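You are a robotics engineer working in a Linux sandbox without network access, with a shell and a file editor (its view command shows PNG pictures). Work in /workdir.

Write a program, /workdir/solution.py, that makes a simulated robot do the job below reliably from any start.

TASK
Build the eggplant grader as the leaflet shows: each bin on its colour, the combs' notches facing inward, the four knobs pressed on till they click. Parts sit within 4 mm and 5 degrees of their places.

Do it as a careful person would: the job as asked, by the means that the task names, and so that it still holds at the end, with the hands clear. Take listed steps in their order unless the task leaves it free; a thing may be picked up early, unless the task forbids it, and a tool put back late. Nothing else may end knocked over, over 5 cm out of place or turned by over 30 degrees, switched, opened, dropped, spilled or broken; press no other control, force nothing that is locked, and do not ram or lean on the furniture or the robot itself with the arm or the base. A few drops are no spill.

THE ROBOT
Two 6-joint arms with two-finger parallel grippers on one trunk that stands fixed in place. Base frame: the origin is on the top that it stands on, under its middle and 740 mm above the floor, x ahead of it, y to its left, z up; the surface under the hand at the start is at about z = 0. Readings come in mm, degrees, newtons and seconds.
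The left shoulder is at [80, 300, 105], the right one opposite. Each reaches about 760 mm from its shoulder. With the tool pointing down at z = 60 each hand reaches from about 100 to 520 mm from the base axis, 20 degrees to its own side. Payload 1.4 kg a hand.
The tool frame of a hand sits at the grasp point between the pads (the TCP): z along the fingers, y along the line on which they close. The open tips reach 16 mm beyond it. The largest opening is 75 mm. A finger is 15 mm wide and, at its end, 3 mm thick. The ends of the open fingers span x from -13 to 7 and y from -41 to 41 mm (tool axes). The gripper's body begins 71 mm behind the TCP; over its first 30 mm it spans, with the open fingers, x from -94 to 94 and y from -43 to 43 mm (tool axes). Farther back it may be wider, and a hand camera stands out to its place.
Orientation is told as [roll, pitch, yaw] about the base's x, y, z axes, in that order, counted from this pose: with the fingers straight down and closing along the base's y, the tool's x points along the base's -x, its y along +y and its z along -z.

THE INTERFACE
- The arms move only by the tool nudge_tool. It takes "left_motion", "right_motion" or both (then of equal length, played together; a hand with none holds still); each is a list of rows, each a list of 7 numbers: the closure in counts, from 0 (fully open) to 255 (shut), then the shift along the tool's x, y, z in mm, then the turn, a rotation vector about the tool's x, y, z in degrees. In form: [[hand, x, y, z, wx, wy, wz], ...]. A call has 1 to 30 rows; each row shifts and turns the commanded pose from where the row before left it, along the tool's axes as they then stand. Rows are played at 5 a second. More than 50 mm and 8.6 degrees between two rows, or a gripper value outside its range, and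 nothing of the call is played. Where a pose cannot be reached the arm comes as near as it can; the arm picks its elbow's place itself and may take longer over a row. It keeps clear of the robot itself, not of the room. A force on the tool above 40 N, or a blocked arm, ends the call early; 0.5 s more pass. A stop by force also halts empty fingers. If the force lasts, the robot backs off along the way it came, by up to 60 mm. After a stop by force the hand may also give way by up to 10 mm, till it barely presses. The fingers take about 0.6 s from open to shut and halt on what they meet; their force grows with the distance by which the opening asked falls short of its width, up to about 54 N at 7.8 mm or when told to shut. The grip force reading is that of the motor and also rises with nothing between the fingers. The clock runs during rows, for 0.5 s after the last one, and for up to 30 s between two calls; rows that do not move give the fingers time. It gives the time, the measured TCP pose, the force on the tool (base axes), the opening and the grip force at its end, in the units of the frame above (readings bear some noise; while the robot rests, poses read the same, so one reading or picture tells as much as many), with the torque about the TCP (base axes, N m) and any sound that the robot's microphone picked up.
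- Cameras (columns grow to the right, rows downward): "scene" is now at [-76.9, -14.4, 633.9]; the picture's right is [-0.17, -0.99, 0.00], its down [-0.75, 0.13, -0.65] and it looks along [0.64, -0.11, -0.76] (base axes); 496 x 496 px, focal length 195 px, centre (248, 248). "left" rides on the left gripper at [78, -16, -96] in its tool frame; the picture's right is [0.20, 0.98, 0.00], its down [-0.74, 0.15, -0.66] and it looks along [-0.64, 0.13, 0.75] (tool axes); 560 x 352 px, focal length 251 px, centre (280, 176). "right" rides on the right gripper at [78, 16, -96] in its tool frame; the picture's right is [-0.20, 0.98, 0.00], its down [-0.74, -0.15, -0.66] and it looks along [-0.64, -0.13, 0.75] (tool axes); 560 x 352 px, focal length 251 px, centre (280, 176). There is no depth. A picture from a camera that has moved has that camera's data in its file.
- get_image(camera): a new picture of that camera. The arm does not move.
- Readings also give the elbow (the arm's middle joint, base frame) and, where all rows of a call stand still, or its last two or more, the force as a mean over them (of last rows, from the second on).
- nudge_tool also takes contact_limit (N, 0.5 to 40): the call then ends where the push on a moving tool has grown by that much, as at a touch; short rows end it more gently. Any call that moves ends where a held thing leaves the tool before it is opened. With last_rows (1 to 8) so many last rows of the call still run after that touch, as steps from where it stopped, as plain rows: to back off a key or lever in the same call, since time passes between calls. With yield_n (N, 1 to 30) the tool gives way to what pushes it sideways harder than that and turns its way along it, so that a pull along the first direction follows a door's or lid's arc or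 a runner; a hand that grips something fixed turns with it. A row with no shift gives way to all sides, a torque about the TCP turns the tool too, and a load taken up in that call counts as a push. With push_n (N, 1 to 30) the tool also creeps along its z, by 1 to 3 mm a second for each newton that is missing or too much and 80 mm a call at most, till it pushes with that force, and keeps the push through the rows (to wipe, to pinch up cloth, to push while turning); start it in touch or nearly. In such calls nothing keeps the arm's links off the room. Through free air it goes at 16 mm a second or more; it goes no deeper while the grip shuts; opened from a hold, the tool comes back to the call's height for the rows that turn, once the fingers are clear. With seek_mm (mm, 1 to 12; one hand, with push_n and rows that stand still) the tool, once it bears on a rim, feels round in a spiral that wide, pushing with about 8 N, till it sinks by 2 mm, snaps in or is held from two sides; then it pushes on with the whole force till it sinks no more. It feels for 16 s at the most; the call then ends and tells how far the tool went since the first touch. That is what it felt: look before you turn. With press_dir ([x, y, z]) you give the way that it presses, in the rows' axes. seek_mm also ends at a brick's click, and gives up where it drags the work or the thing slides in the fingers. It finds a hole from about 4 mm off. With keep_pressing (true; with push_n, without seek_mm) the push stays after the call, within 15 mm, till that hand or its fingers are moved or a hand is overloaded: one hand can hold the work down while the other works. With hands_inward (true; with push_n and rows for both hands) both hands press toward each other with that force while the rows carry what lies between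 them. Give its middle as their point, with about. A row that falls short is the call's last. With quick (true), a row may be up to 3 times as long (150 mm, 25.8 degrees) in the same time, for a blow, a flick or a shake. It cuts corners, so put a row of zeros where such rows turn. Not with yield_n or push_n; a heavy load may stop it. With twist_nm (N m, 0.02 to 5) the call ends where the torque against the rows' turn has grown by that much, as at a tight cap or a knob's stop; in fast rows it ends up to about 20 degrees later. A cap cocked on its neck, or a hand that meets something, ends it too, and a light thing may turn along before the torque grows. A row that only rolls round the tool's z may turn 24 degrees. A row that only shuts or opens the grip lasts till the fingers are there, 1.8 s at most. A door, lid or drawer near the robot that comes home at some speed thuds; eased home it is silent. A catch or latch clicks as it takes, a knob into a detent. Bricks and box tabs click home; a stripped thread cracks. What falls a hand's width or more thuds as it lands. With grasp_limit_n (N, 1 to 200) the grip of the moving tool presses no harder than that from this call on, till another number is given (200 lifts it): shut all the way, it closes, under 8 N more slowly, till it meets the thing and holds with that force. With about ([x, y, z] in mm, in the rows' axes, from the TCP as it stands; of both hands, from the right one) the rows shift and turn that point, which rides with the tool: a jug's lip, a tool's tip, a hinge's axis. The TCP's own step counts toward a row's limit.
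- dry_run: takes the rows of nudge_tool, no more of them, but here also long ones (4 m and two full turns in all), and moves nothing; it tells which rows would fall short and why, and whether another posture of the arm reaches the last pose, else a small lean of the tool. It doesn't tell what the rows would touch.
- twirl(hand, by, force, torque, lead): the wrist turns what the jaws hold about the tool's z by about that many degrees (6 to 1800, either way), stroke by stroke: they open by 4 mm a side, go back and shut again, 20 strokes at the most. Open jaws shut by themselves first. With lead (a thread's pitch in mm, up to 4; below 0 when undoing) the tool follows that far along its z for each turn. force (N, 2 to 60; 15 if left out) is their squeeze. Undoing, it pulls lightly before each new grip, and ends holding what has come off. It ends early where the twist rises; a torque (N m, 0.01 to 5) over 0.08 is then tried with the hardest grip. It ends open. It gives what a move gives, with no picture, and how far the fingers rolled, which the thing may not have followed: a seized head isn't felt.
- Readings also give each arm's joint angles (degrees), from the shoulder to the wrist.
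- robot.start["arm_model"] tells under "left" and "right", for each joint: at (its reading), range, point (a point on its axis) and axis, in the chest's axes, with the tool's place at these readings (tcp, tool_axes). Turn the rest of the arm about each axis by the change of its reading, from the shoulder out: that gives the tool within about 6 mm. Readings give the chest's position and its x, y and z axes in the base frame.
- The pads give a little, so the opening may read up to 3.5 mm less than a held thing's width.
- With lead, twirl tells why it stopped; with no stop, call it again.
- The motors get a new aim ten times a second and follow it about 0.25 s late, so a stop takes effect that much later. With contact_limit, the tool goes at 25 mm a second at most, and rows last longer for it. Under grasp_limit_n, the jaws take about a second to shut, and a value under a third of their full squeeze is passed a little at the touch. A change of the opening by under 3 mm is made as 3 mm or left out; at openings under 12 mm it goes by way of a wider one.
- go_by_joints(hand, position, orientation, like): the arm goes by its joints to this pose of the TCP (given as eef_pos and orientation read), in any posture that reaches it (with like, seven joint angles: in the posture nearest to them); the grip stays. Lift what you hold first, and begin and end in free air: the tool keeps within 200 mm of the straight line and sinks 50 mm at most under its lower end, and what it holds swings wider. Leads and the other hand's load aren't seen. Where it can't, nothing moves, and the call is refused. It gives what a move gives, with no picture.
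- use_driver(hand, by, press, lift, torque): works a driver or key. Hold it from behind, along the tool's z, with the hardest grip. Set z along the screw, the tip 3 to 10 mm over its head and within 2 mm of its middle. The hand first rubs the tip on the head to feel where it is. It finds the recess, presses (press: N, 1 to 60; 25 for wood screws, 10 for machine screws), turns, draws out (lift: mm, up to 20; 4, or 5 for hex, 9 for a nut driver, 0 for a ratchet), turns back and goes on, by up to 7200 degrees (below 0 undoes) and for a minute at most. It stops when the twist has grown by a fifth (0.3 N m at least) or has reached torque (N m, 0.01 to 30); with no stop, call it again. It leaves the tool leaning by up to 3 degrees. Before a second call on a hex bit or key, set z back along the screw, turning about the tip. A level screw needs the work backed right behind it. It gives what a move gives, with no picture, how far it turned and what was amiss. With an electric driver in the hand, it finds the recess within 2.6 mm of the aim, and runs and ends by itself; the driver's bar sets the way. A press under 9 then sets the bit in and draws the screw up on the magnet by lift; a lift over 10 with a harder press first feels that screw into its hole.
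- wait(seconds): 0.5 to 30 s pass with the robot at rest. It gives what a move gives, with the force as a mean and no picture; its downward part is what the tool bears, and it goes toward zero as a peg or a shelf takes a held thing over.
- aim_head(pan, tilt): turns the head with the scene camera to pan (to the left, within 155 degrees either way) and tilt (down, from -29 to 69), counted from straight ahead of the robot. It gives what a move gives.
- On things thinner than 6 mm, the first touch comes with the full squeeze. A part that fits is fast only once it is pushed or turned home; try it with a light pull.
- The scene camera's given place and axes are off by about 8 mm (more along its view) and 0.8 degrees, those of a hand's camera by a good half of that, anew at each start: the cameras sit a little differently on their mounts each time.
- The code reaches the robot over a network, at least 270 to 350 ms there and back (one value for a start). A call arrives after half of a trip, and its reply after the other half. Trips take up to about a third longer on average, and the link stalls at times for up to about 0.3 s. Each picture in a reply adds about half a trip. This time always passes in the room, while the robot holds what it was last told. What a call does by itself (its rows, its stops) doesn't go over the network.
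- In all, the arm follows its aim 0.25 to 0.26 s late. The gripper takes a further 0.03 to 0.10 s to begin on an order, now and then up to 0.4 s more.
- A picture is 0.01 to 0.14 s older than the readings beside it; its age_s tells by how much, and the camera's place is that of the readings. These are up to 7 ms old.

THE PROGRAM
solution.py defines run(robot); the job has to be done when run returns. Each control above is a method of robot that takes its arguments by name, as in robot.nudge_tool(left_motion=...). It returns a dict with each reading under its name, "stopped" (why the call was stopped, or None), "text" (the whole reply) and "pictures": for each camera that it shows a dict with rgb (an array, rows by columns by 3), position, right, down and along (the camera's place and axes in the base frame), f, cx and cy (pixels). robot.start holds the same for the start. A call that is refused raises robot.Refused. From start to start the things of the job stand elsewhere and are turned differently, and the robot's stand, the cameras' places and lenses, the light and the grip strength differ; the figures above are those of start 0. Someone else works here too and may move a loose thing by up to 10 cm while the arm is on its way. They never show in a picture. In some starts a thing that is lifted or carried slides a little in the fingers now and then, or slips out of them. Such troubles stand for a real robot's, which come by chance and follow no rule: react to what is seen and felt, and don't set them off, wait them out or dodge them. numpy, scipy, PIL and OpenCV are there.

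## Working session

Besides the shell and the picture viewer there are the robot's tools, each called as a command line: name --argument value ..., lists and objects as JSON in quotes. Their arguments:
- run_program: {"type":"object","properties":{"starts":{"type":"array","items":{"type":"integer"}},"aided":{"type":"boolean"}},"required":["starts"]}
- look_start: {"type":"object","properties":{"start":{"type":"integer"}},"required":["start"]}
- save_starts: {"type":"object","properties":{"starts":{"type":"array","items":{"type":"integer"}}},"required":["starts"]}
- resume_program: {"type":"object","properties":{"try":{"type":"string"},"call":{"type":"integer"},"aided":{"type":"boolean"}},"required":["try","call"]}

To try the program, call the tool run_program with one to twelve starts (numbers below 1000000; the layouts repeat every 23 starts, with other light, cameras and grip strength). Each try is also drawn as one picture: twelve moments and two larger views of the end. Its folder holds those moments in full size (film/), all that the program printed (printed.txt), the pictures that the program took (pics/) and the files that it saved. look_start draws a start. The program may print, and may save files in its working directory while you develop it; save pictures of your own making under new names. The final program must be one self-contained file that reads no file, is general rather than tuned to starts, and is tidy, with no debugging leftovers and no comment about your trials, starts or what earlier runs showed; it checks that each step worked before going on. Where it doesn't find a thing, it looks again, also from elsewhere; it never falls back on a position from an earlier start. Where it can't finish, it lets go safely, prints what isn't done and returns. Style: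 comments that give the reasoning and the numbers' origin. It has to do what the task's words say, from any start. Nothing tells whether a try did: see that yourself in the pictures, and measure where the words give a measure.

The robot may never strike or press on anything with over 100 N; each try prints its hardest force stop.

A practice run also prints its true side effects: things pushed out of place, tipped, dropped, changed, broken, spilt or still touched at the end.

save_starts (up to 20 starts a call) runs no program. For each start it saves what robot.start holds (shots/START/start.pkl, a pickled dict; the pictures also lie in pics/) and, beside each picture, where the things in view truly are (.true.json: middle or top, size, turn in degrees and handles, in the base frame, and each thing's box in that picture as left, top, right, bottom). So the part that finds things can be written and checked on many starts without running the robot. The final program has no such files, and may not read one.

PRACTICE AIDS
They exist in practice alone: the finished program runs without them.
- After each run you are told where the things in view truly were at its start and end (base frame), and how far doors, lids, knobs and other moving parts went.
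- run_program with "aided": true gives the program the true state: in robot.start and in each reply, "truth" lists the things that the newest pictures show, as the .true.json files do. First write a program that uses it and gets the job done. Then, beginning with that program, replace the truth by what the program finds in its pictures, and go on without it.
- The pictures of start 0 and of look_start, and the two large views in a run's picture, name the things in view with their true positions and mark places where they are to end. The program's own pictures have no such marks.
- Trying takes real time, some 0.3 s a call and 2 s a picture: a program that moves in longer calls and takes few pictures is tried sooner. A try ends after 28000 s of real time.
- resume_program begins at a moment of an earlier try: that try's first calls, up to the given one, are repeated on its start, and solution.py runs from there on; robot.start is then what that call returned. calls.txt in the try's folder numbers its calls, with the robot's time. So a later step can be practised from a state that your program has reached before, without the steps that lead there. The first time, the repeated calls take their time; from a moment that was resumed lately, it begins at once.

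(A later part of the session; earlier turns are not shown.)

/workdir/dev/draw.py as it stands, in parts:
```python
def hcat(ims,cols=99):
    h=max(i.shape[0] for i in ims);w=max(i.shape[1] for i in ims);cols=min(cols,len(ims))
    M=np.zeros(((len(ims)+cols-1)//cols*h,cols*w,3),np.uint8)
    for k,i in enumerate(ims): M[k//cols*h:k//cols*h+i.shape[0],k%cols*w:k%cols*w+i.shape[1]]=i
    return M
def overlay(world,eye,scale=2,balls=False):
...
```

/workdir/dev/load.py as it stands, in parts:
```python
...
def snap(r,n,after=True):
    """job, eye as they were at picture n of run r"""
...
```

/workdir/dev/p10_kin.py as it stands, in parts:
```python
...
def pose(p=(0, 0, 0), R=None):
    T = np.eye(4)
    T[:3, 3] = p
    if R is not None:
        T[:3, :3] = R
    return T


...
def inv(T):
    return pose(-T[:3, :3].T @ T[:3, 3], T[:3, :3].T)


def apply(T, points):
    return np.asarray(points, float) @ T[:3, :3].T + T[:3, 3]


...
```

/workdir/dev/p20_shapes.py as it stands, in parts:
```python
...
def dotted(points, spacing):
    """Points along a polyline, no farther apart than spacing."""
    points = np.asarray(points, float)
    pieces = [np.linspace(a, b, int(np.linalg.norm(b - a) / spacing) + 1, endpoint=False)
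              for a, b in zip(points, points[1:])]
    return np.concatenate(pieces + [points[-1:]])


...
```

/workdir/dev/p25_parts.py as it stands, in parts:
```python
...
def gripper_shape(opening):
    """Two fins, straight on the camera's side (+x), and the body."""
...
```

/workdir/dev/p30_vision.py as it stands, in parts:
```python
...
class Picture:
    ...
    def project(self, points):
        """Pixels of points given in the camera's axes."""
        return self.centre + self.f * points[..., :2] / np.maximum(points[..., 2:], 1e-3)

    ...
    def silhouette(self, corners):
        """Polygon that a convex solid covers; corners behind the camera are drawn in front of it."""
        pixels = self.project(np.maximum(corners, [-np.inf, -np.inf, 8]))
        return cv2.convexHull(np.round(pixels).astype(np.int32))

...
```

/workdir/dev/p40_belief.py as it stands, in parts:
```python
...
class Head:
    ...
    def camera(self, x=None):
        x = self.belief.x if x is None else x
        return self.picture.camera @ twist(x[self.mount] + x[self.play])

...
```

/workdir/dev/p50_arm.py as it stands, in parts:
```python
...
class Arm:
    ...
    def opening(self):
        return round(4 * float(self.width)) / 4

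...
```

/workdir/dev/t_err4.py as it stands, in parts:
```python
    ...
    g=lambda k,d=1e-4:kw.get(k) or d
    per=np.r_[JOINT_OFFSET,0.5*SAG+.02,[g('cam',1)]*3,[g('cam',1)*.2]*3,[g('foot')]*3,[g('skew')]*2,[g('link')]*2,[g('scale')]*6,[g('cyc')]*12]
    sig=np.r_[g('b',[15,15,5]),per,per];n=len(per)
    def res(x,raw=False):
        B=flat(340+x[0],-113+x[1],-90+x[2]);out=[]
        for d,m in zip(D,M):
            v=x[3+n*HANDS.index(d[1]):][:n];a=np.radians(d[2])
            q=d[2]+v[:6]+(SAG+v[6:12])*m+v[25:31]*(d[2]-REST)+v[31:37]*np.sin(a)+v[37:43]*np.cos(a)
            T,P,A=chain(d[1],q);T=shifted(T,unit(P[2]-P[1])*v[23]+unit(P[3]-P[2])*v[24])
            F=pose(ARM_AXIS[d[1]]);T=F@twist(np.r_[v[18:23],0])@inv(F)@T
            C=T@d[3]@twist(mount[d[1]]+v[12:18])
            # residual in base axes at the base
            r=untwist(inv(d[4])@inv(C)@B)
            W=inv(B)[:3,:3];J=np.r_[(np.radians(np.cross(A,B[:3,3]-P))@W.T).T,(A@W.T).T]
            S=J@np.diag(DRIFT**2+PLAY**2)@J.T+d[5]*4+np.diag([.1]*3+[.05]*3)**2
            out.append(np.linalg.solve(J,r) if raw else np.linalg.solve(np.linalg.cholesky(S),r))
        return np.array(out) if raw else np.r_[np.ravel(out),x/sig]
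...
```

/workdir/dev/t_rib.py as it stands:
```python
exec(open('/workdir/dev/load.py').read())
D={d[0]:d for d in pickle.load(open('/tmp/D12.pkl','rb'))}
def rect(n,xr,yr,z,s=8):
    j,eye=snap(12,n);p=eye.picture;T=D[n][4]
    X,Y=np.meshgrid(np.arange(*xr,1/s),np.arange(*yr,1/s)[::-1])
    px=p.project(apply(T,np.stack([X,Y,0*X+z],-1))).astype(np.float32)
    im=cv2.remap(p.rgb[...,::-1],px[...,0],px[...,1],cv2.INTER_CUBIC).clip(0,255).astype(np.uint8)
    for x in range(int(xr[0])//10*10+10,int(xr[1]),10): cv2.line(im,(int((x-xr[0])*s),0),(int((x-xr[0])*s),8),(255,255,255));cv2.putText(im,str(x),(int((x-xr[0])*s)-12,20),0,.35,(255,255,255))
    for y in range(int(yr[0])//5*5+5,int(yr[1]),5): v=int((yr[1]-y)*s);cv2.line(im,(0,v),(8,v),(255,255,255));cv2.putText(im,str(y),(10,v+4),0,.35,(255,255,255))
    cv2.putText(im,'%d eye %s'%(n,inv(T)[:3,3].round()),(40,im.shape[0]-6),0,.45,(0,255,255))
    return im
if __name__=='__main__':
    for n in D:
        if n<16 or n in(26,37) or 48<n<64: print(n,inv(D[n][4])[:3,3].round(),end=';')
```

View /workdir/v/a.png

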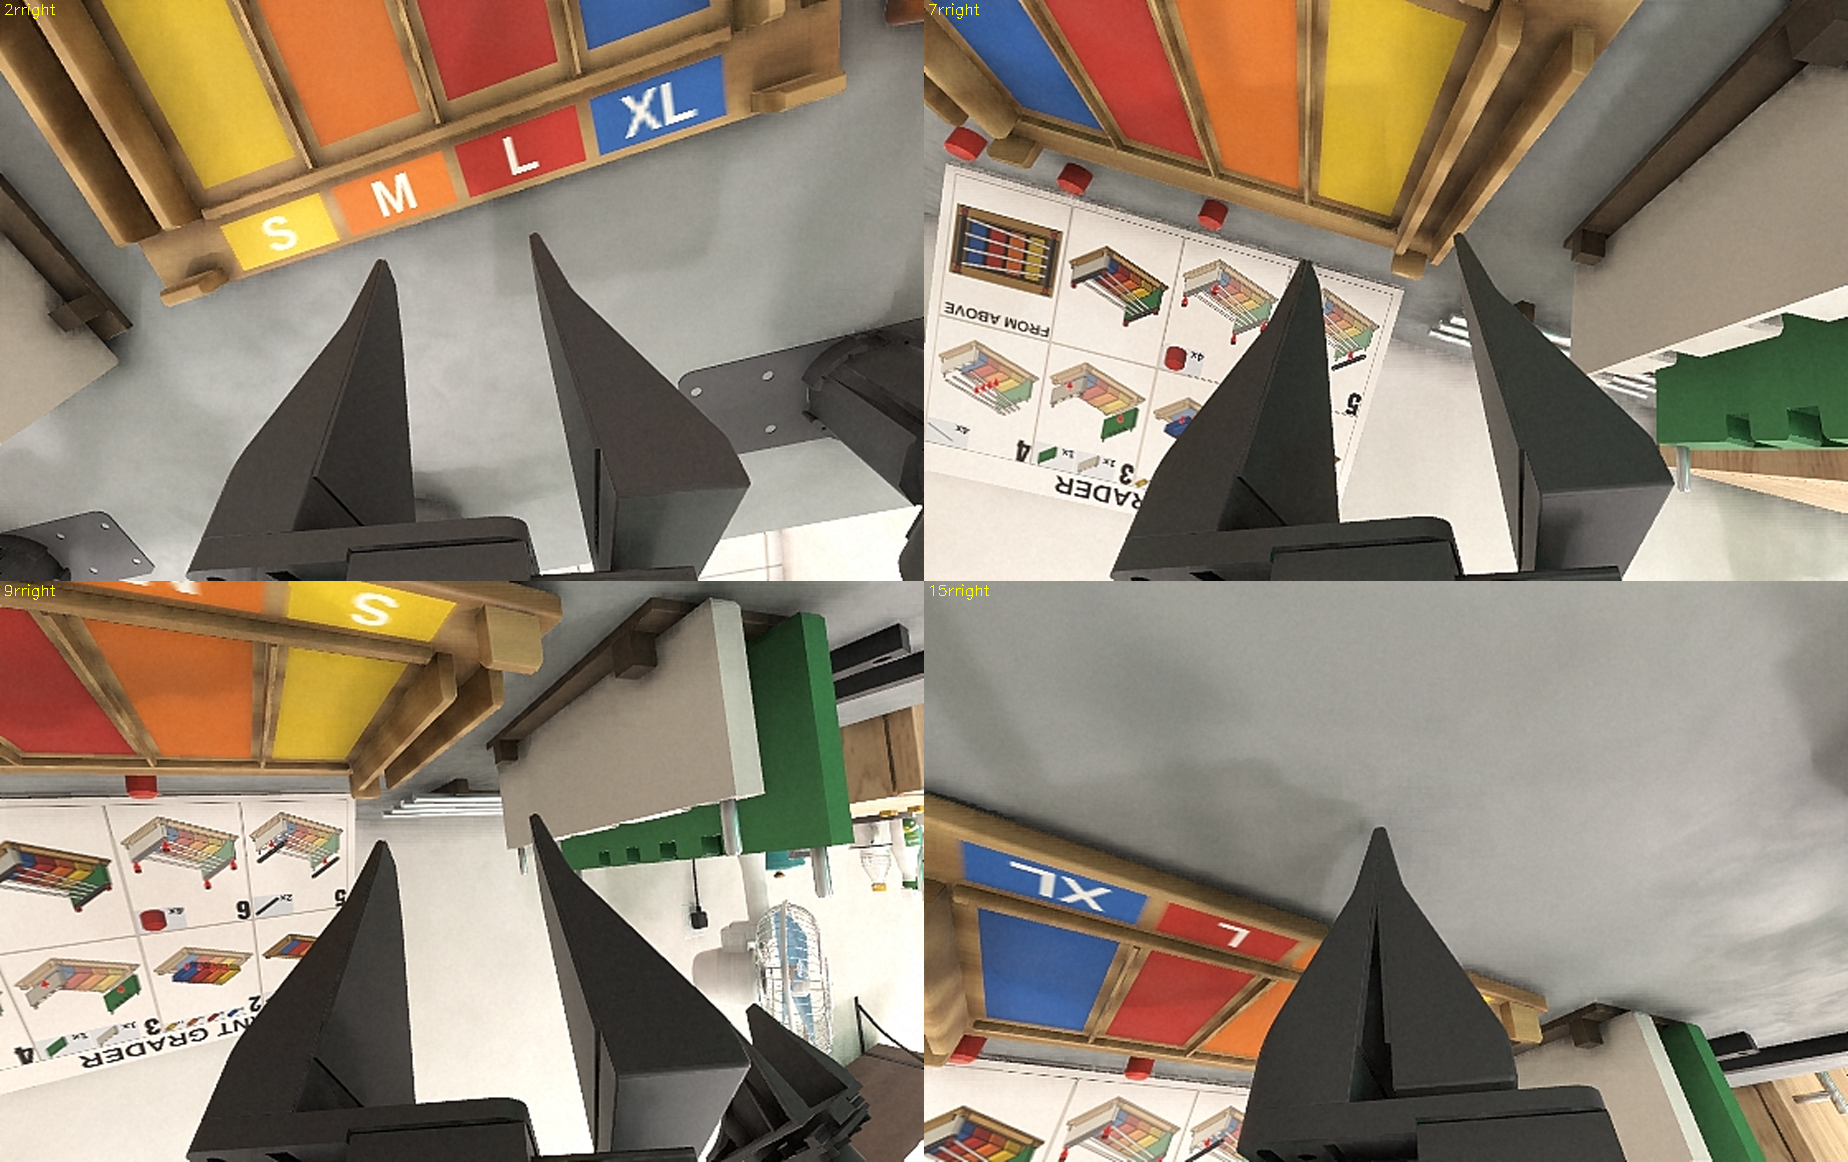

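```bash
cd /workdir; cat > /tmp/t2.py <<'E'
__name__='x'
exec(open('/workdir/dev/t_rib.py').read())
ims=[rect(n,(-40,20),(-95,-55),16) for n in (2,3,5,9,15,26,1,8)]+[rect(n,(-40,20),(55,95),16) for n in (37,5,7,1)]
cv2.imwrite('/workdir/v/a.png',hcat(ims,4))
E
python3 /tmp/t2.py
```

```text
(no output)
```

View /workdir/v/a.png

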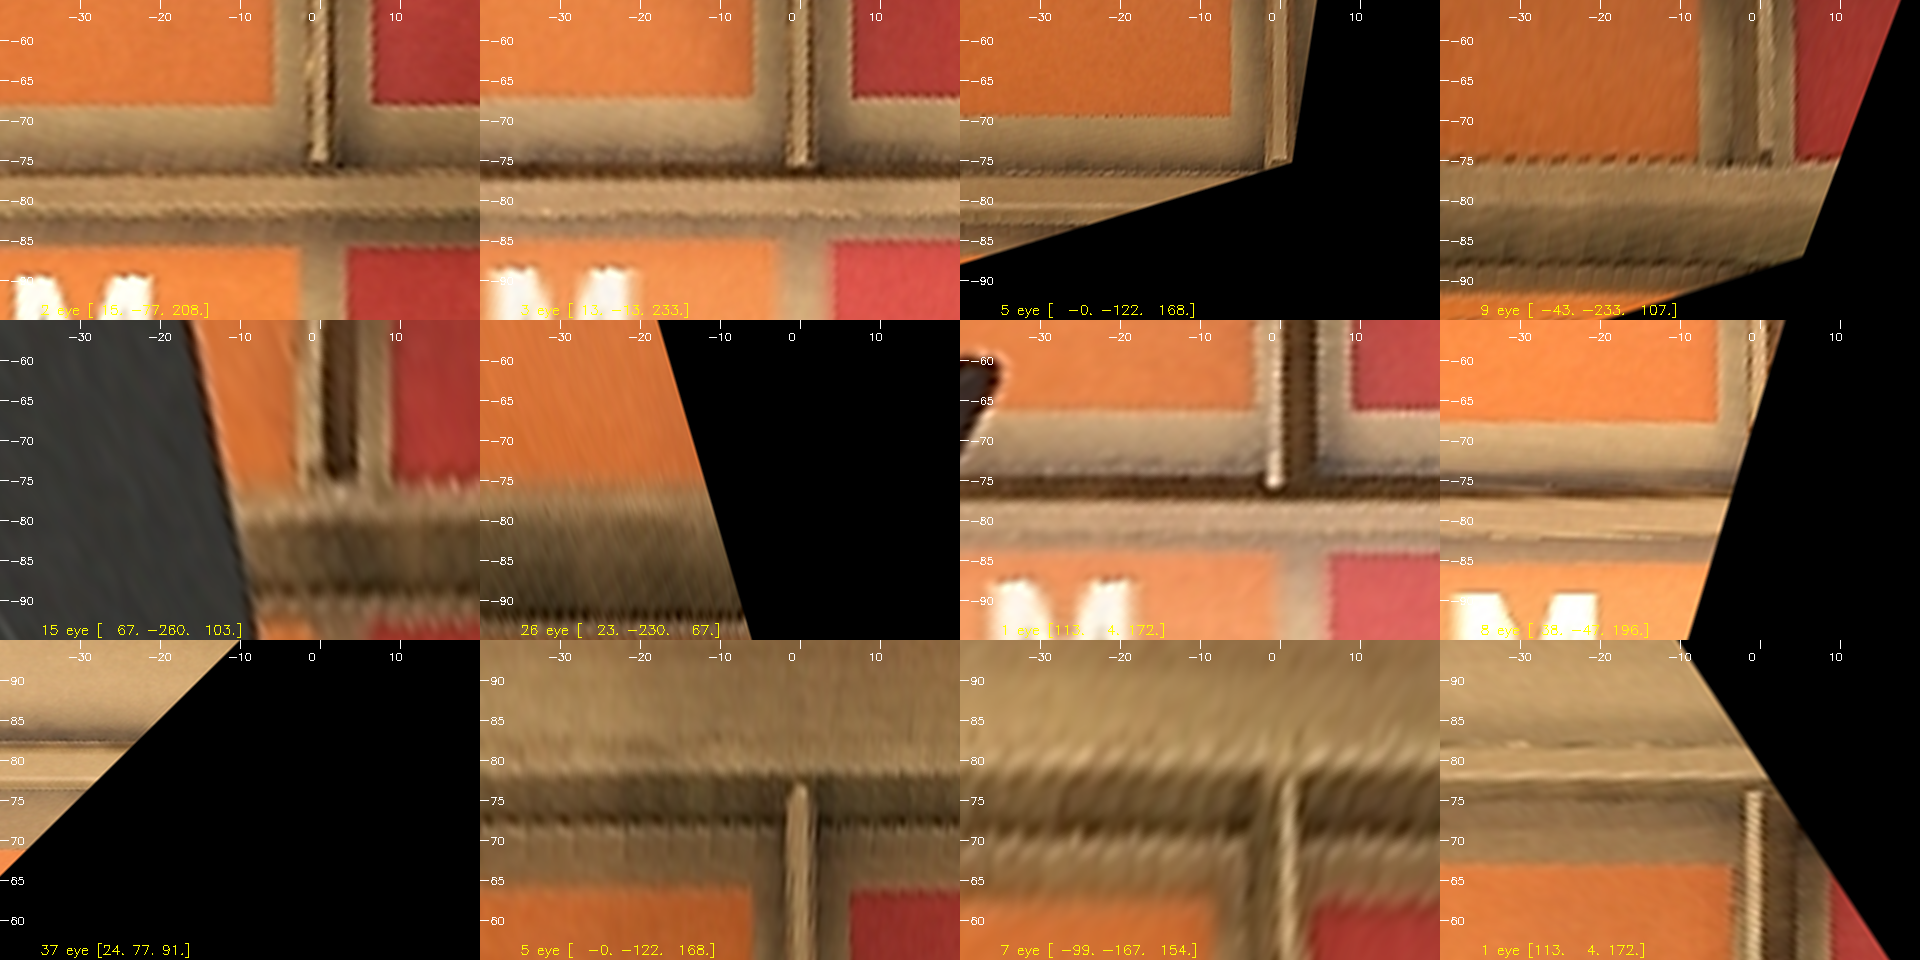

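```bash
cd /workdir; cat > /tmp/t2.py <<'E'
__name__='x'
exec(open('/workdir/dev/t_rib.py').read())
ims=[rect(n,(-165,-110),(-120,-65),32,8) for n in (7,58,52,60)]+[rect(n,(110,165),(-120,-65),32,8) for n in (1,6,10,11)]+[rect(n,(-165,-110),(65,120),32,8) for n in (7,57,53,61)]
cv2.imwrite('/workdir/v/a.png',hcat(ims,4))
E
python3 /tmp/t2.py; sed -i "s/^for name,kw in .*/for name,kw in [('sag0',dict(foot=5,skew=1,s0=1e-4,sm=0)),('sagfree',dict(foot=5,skew=1,s0=.4,sm=0)),('sag0+cyc',dict(foot=5,skew=1,s0=1e-4,sm=0,cyc=.3)),('sagfree+link',dict(foot=5,skew=1,s0=.4,sm=0,link=2))]:/; s/0.5\*SAG+.02/[kw['s0']]*6/; s/(SAG+v\[6:12\])/(kw['sm']*SAG+v[6:12])/" dev/t_err4.py; python3 dev/t_err4.py
```

```text
sag0 chi2 90/234 base [-8.84  6.65  2.1 ] [3.61 4.37 0.59] joint res [0.14 0.29 0.22 0.24 0.18 0.19]
    [ 2.36 -0.18  0.61  5.46  1.61 -1.73  0.69 -0.65 -0.57 -0.23  0.04 -0.05  3.73  1.47 -5.52  0.03 -0.53]
    [ 1.82  0.23  0.22  0.14  0.92  2.48  0.27  1.34  0.3   0.02  0.18  0.15 -2.42 -2.11 -2.65 -0.24 -0.85]
sagfree chi2 73/234 base [-9.44  7.35  2.13] [3.62 4.39 0.6 ] joint res [0.14 0.22 0.24 0.2  0.15 0.16]
    [ 2.42 -0.69 -0.46  5.62  1.61 -1.73 -0.    0.07  0.23  0.04  0.45 -0.    0.47 -0.48 -0.6  -0.23  0.05 -0.02  3.7   0.45 -6.61 -0.16 -0.65]
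    [ 1.86  0.12 -0.15  0.08  0.92  2.48 -0.    0.04  0.09  0.2   0.37 -0.    0.2   1.24  0.42  0.03  0.19  0.16 -2.4  -1.16 -2.5  -0.13 -0.99]
sag0+cyc chi2 75/234 base [-9.38  7.49  2.15] [3.62 4.4  0.6 ] joint res [0.16 0.19 0.24 0.19 0.16 0.16]
    [ 2.31 -0.24  0.75  5.59  1.54 -1.71  0.58 -0.53 -0.67 -0.23  0.05 -0.02  3.7   0.38 -6.6  -0.2  -0.68 -0.08  0.38 -0.01 -0.02  0.08 -0.01  0.13 -0.04 -0.01  0.09  0.29 -0.06]
    [ 1.84  0.31  0.21  0.22  0.94  2.45  0.19  1.12  0.36  0.04  0.18  0.16 -2.31 -1.18 -2.83 -0.13 -1.   -0.03  0.27 -0.04 -0.09 -0.04 -0.07  0.08  0.04 -0.06  0.14  0.25  0.02]
sagfree+link chi2 72/234 base [-9.23  7.15  2.1 ] [3.63 4.41 0.6 ] joint res [0.14 0.22 0.28 0.22 0.15 0.17]
    [ 2.41 -1.   -0.26  5.57  1.6  -1.7   0.    0.09  0.23  0.09  0.42  0.    0.48 -0.59 -0.51 -0.22  0.05 -0.01  3.64  0.65 -6.13 -0.14 -0.61 -0.34  1.03]
    [ 1.83  0.1  -0.11  0.06  0.92  2.47 -0.    0.04  0.09  0.2   0.36  0.    0.18  1.18  0.48  0.03  0.19  0.17 -2.39 -1.3  -2.55 -0.14 -0.98  0.26  0.22]
```

View /workdir/v/a.png

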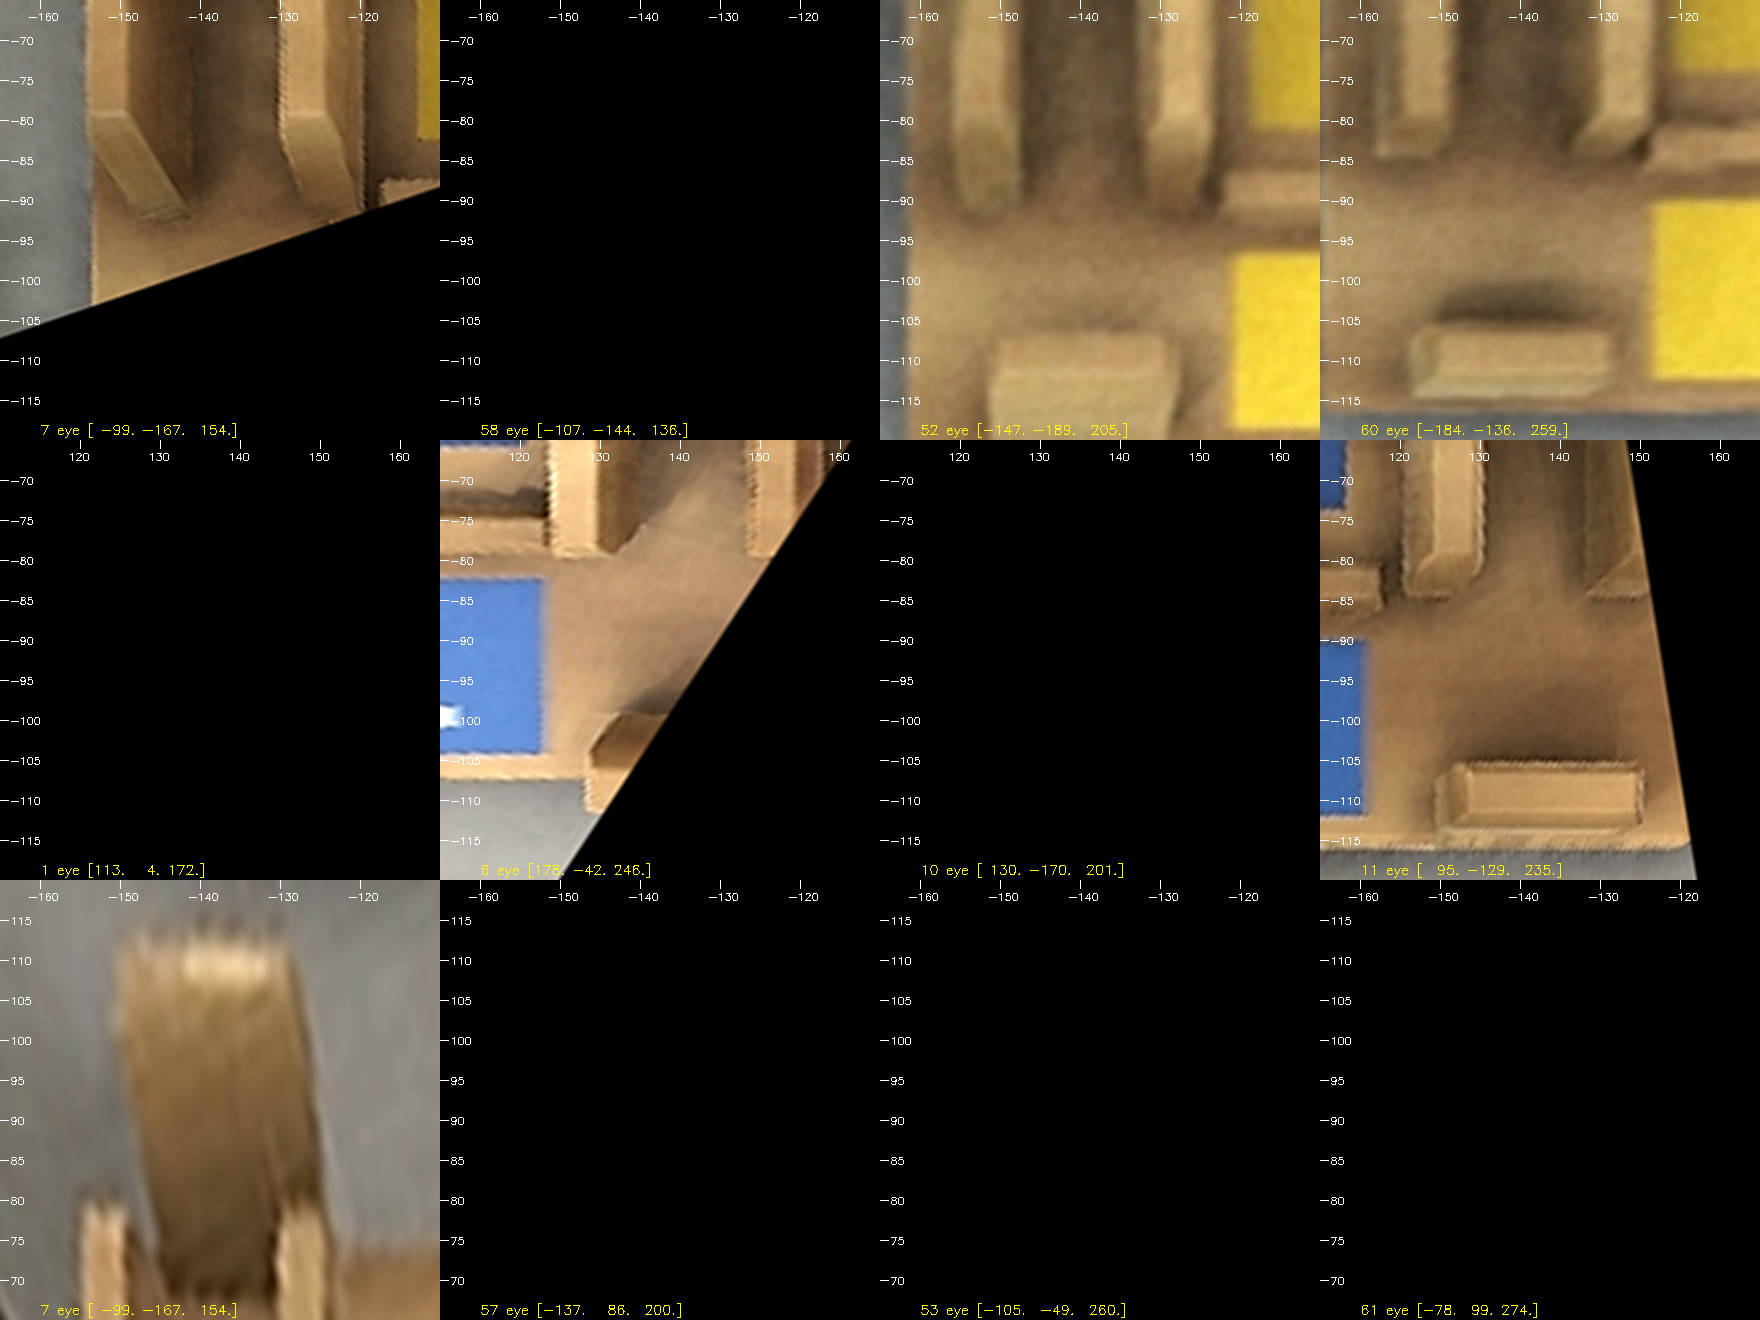

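```bash
cd /workdir; cat > /tmp/t3.py <<'E'
exec(open('/workdir/dev/load.py').read())
def show(run,n,k,crop,sc=5):
    j,eye=snap(run,n);p=eye.picture;b=j.bins[k];T=inv(eye.camera())@b.pose()
    im=cv2.resize(p.rgb[...,::-1].astype(np.uint8),None,fx=sc,fy=sc,interpolation=cv2.INTER_CUBIC)
    for (x,y,z),c in (((27.85,75.3,40),(0,255,0)),((27.85,75.3,0),(255,255,0)),((25.85,73.3,40),(255,0,0)),((25.85,73.3,2),(255,0,255))):
        P=dotted([(x,y,z),(-x,y,z),(-x,-y,z),(x,-y,z),(x,y,z)],3)
        for q in p.project(apply(T,P)): cv2.circle(im,tuple(np.round((q+.5)*sc-.5).astype(int)),1,c,-1)
    c=np.array(crop)*sc;return im[c[1]:c[3],c[0]:c[2]]
cv2.imwrite('/workdir/v/a.png',hcat([show(11,22,1,(370,30,560,240)),show(11,23,0,(190,0,380,210))],2))
E
python3 /tmp/t3.py
```

```text
(no output)
```

View /workdir/v/a.png

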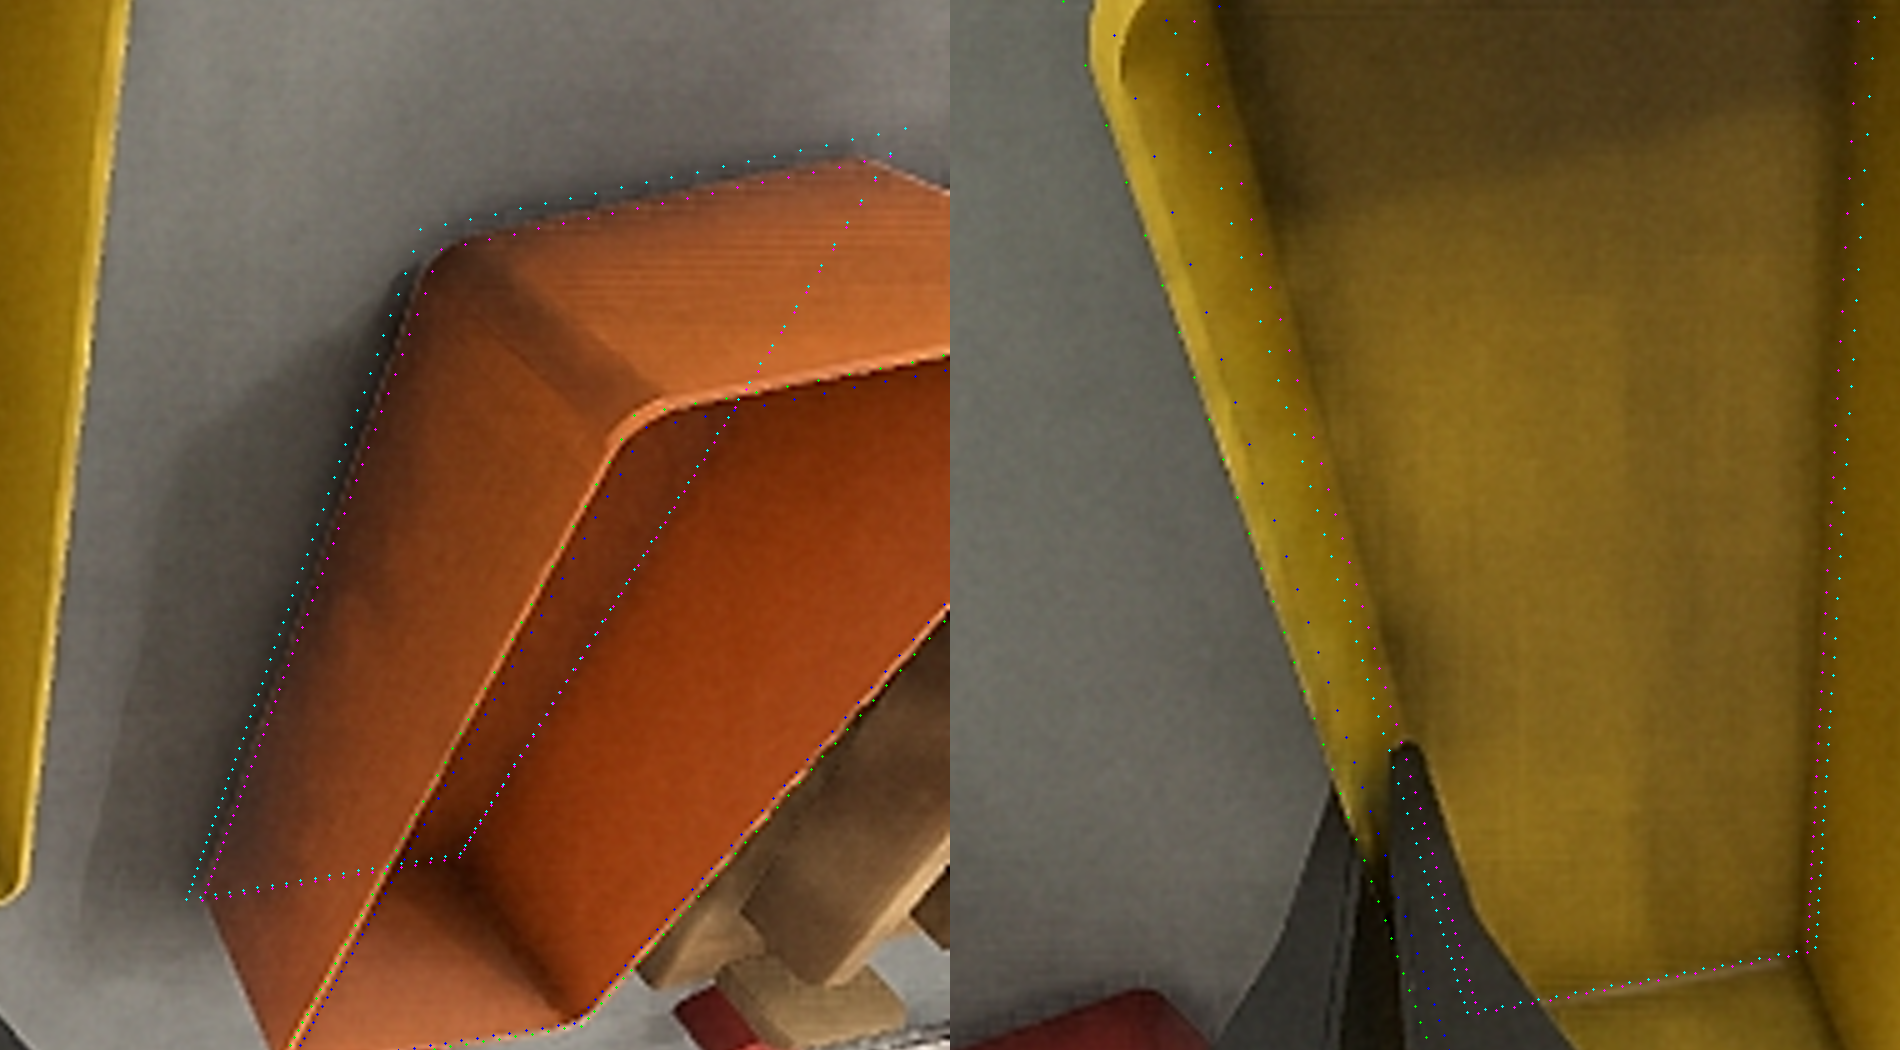

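```bash
cd /workdir; cat > /tmp/t3.py <<'E'
exec(open('/workdir/dev/load.py').read())
j,eye=snap(11,64);w=j.world
im=overlay(w,eye,3,True)
for arm in w.arms:
    T=inv(eye.camera())@arm.pose()
    for c in gripper_shape(arm.opening()).corners: cv2.polylines(im,[eye.picture.silhouette(apply(T,c))*3],True,(255,100,0))
cv2.imwrite('/workdir/v/a.png',im)
E
python3 /tmp/t3.py
```

```text
(no output)
```

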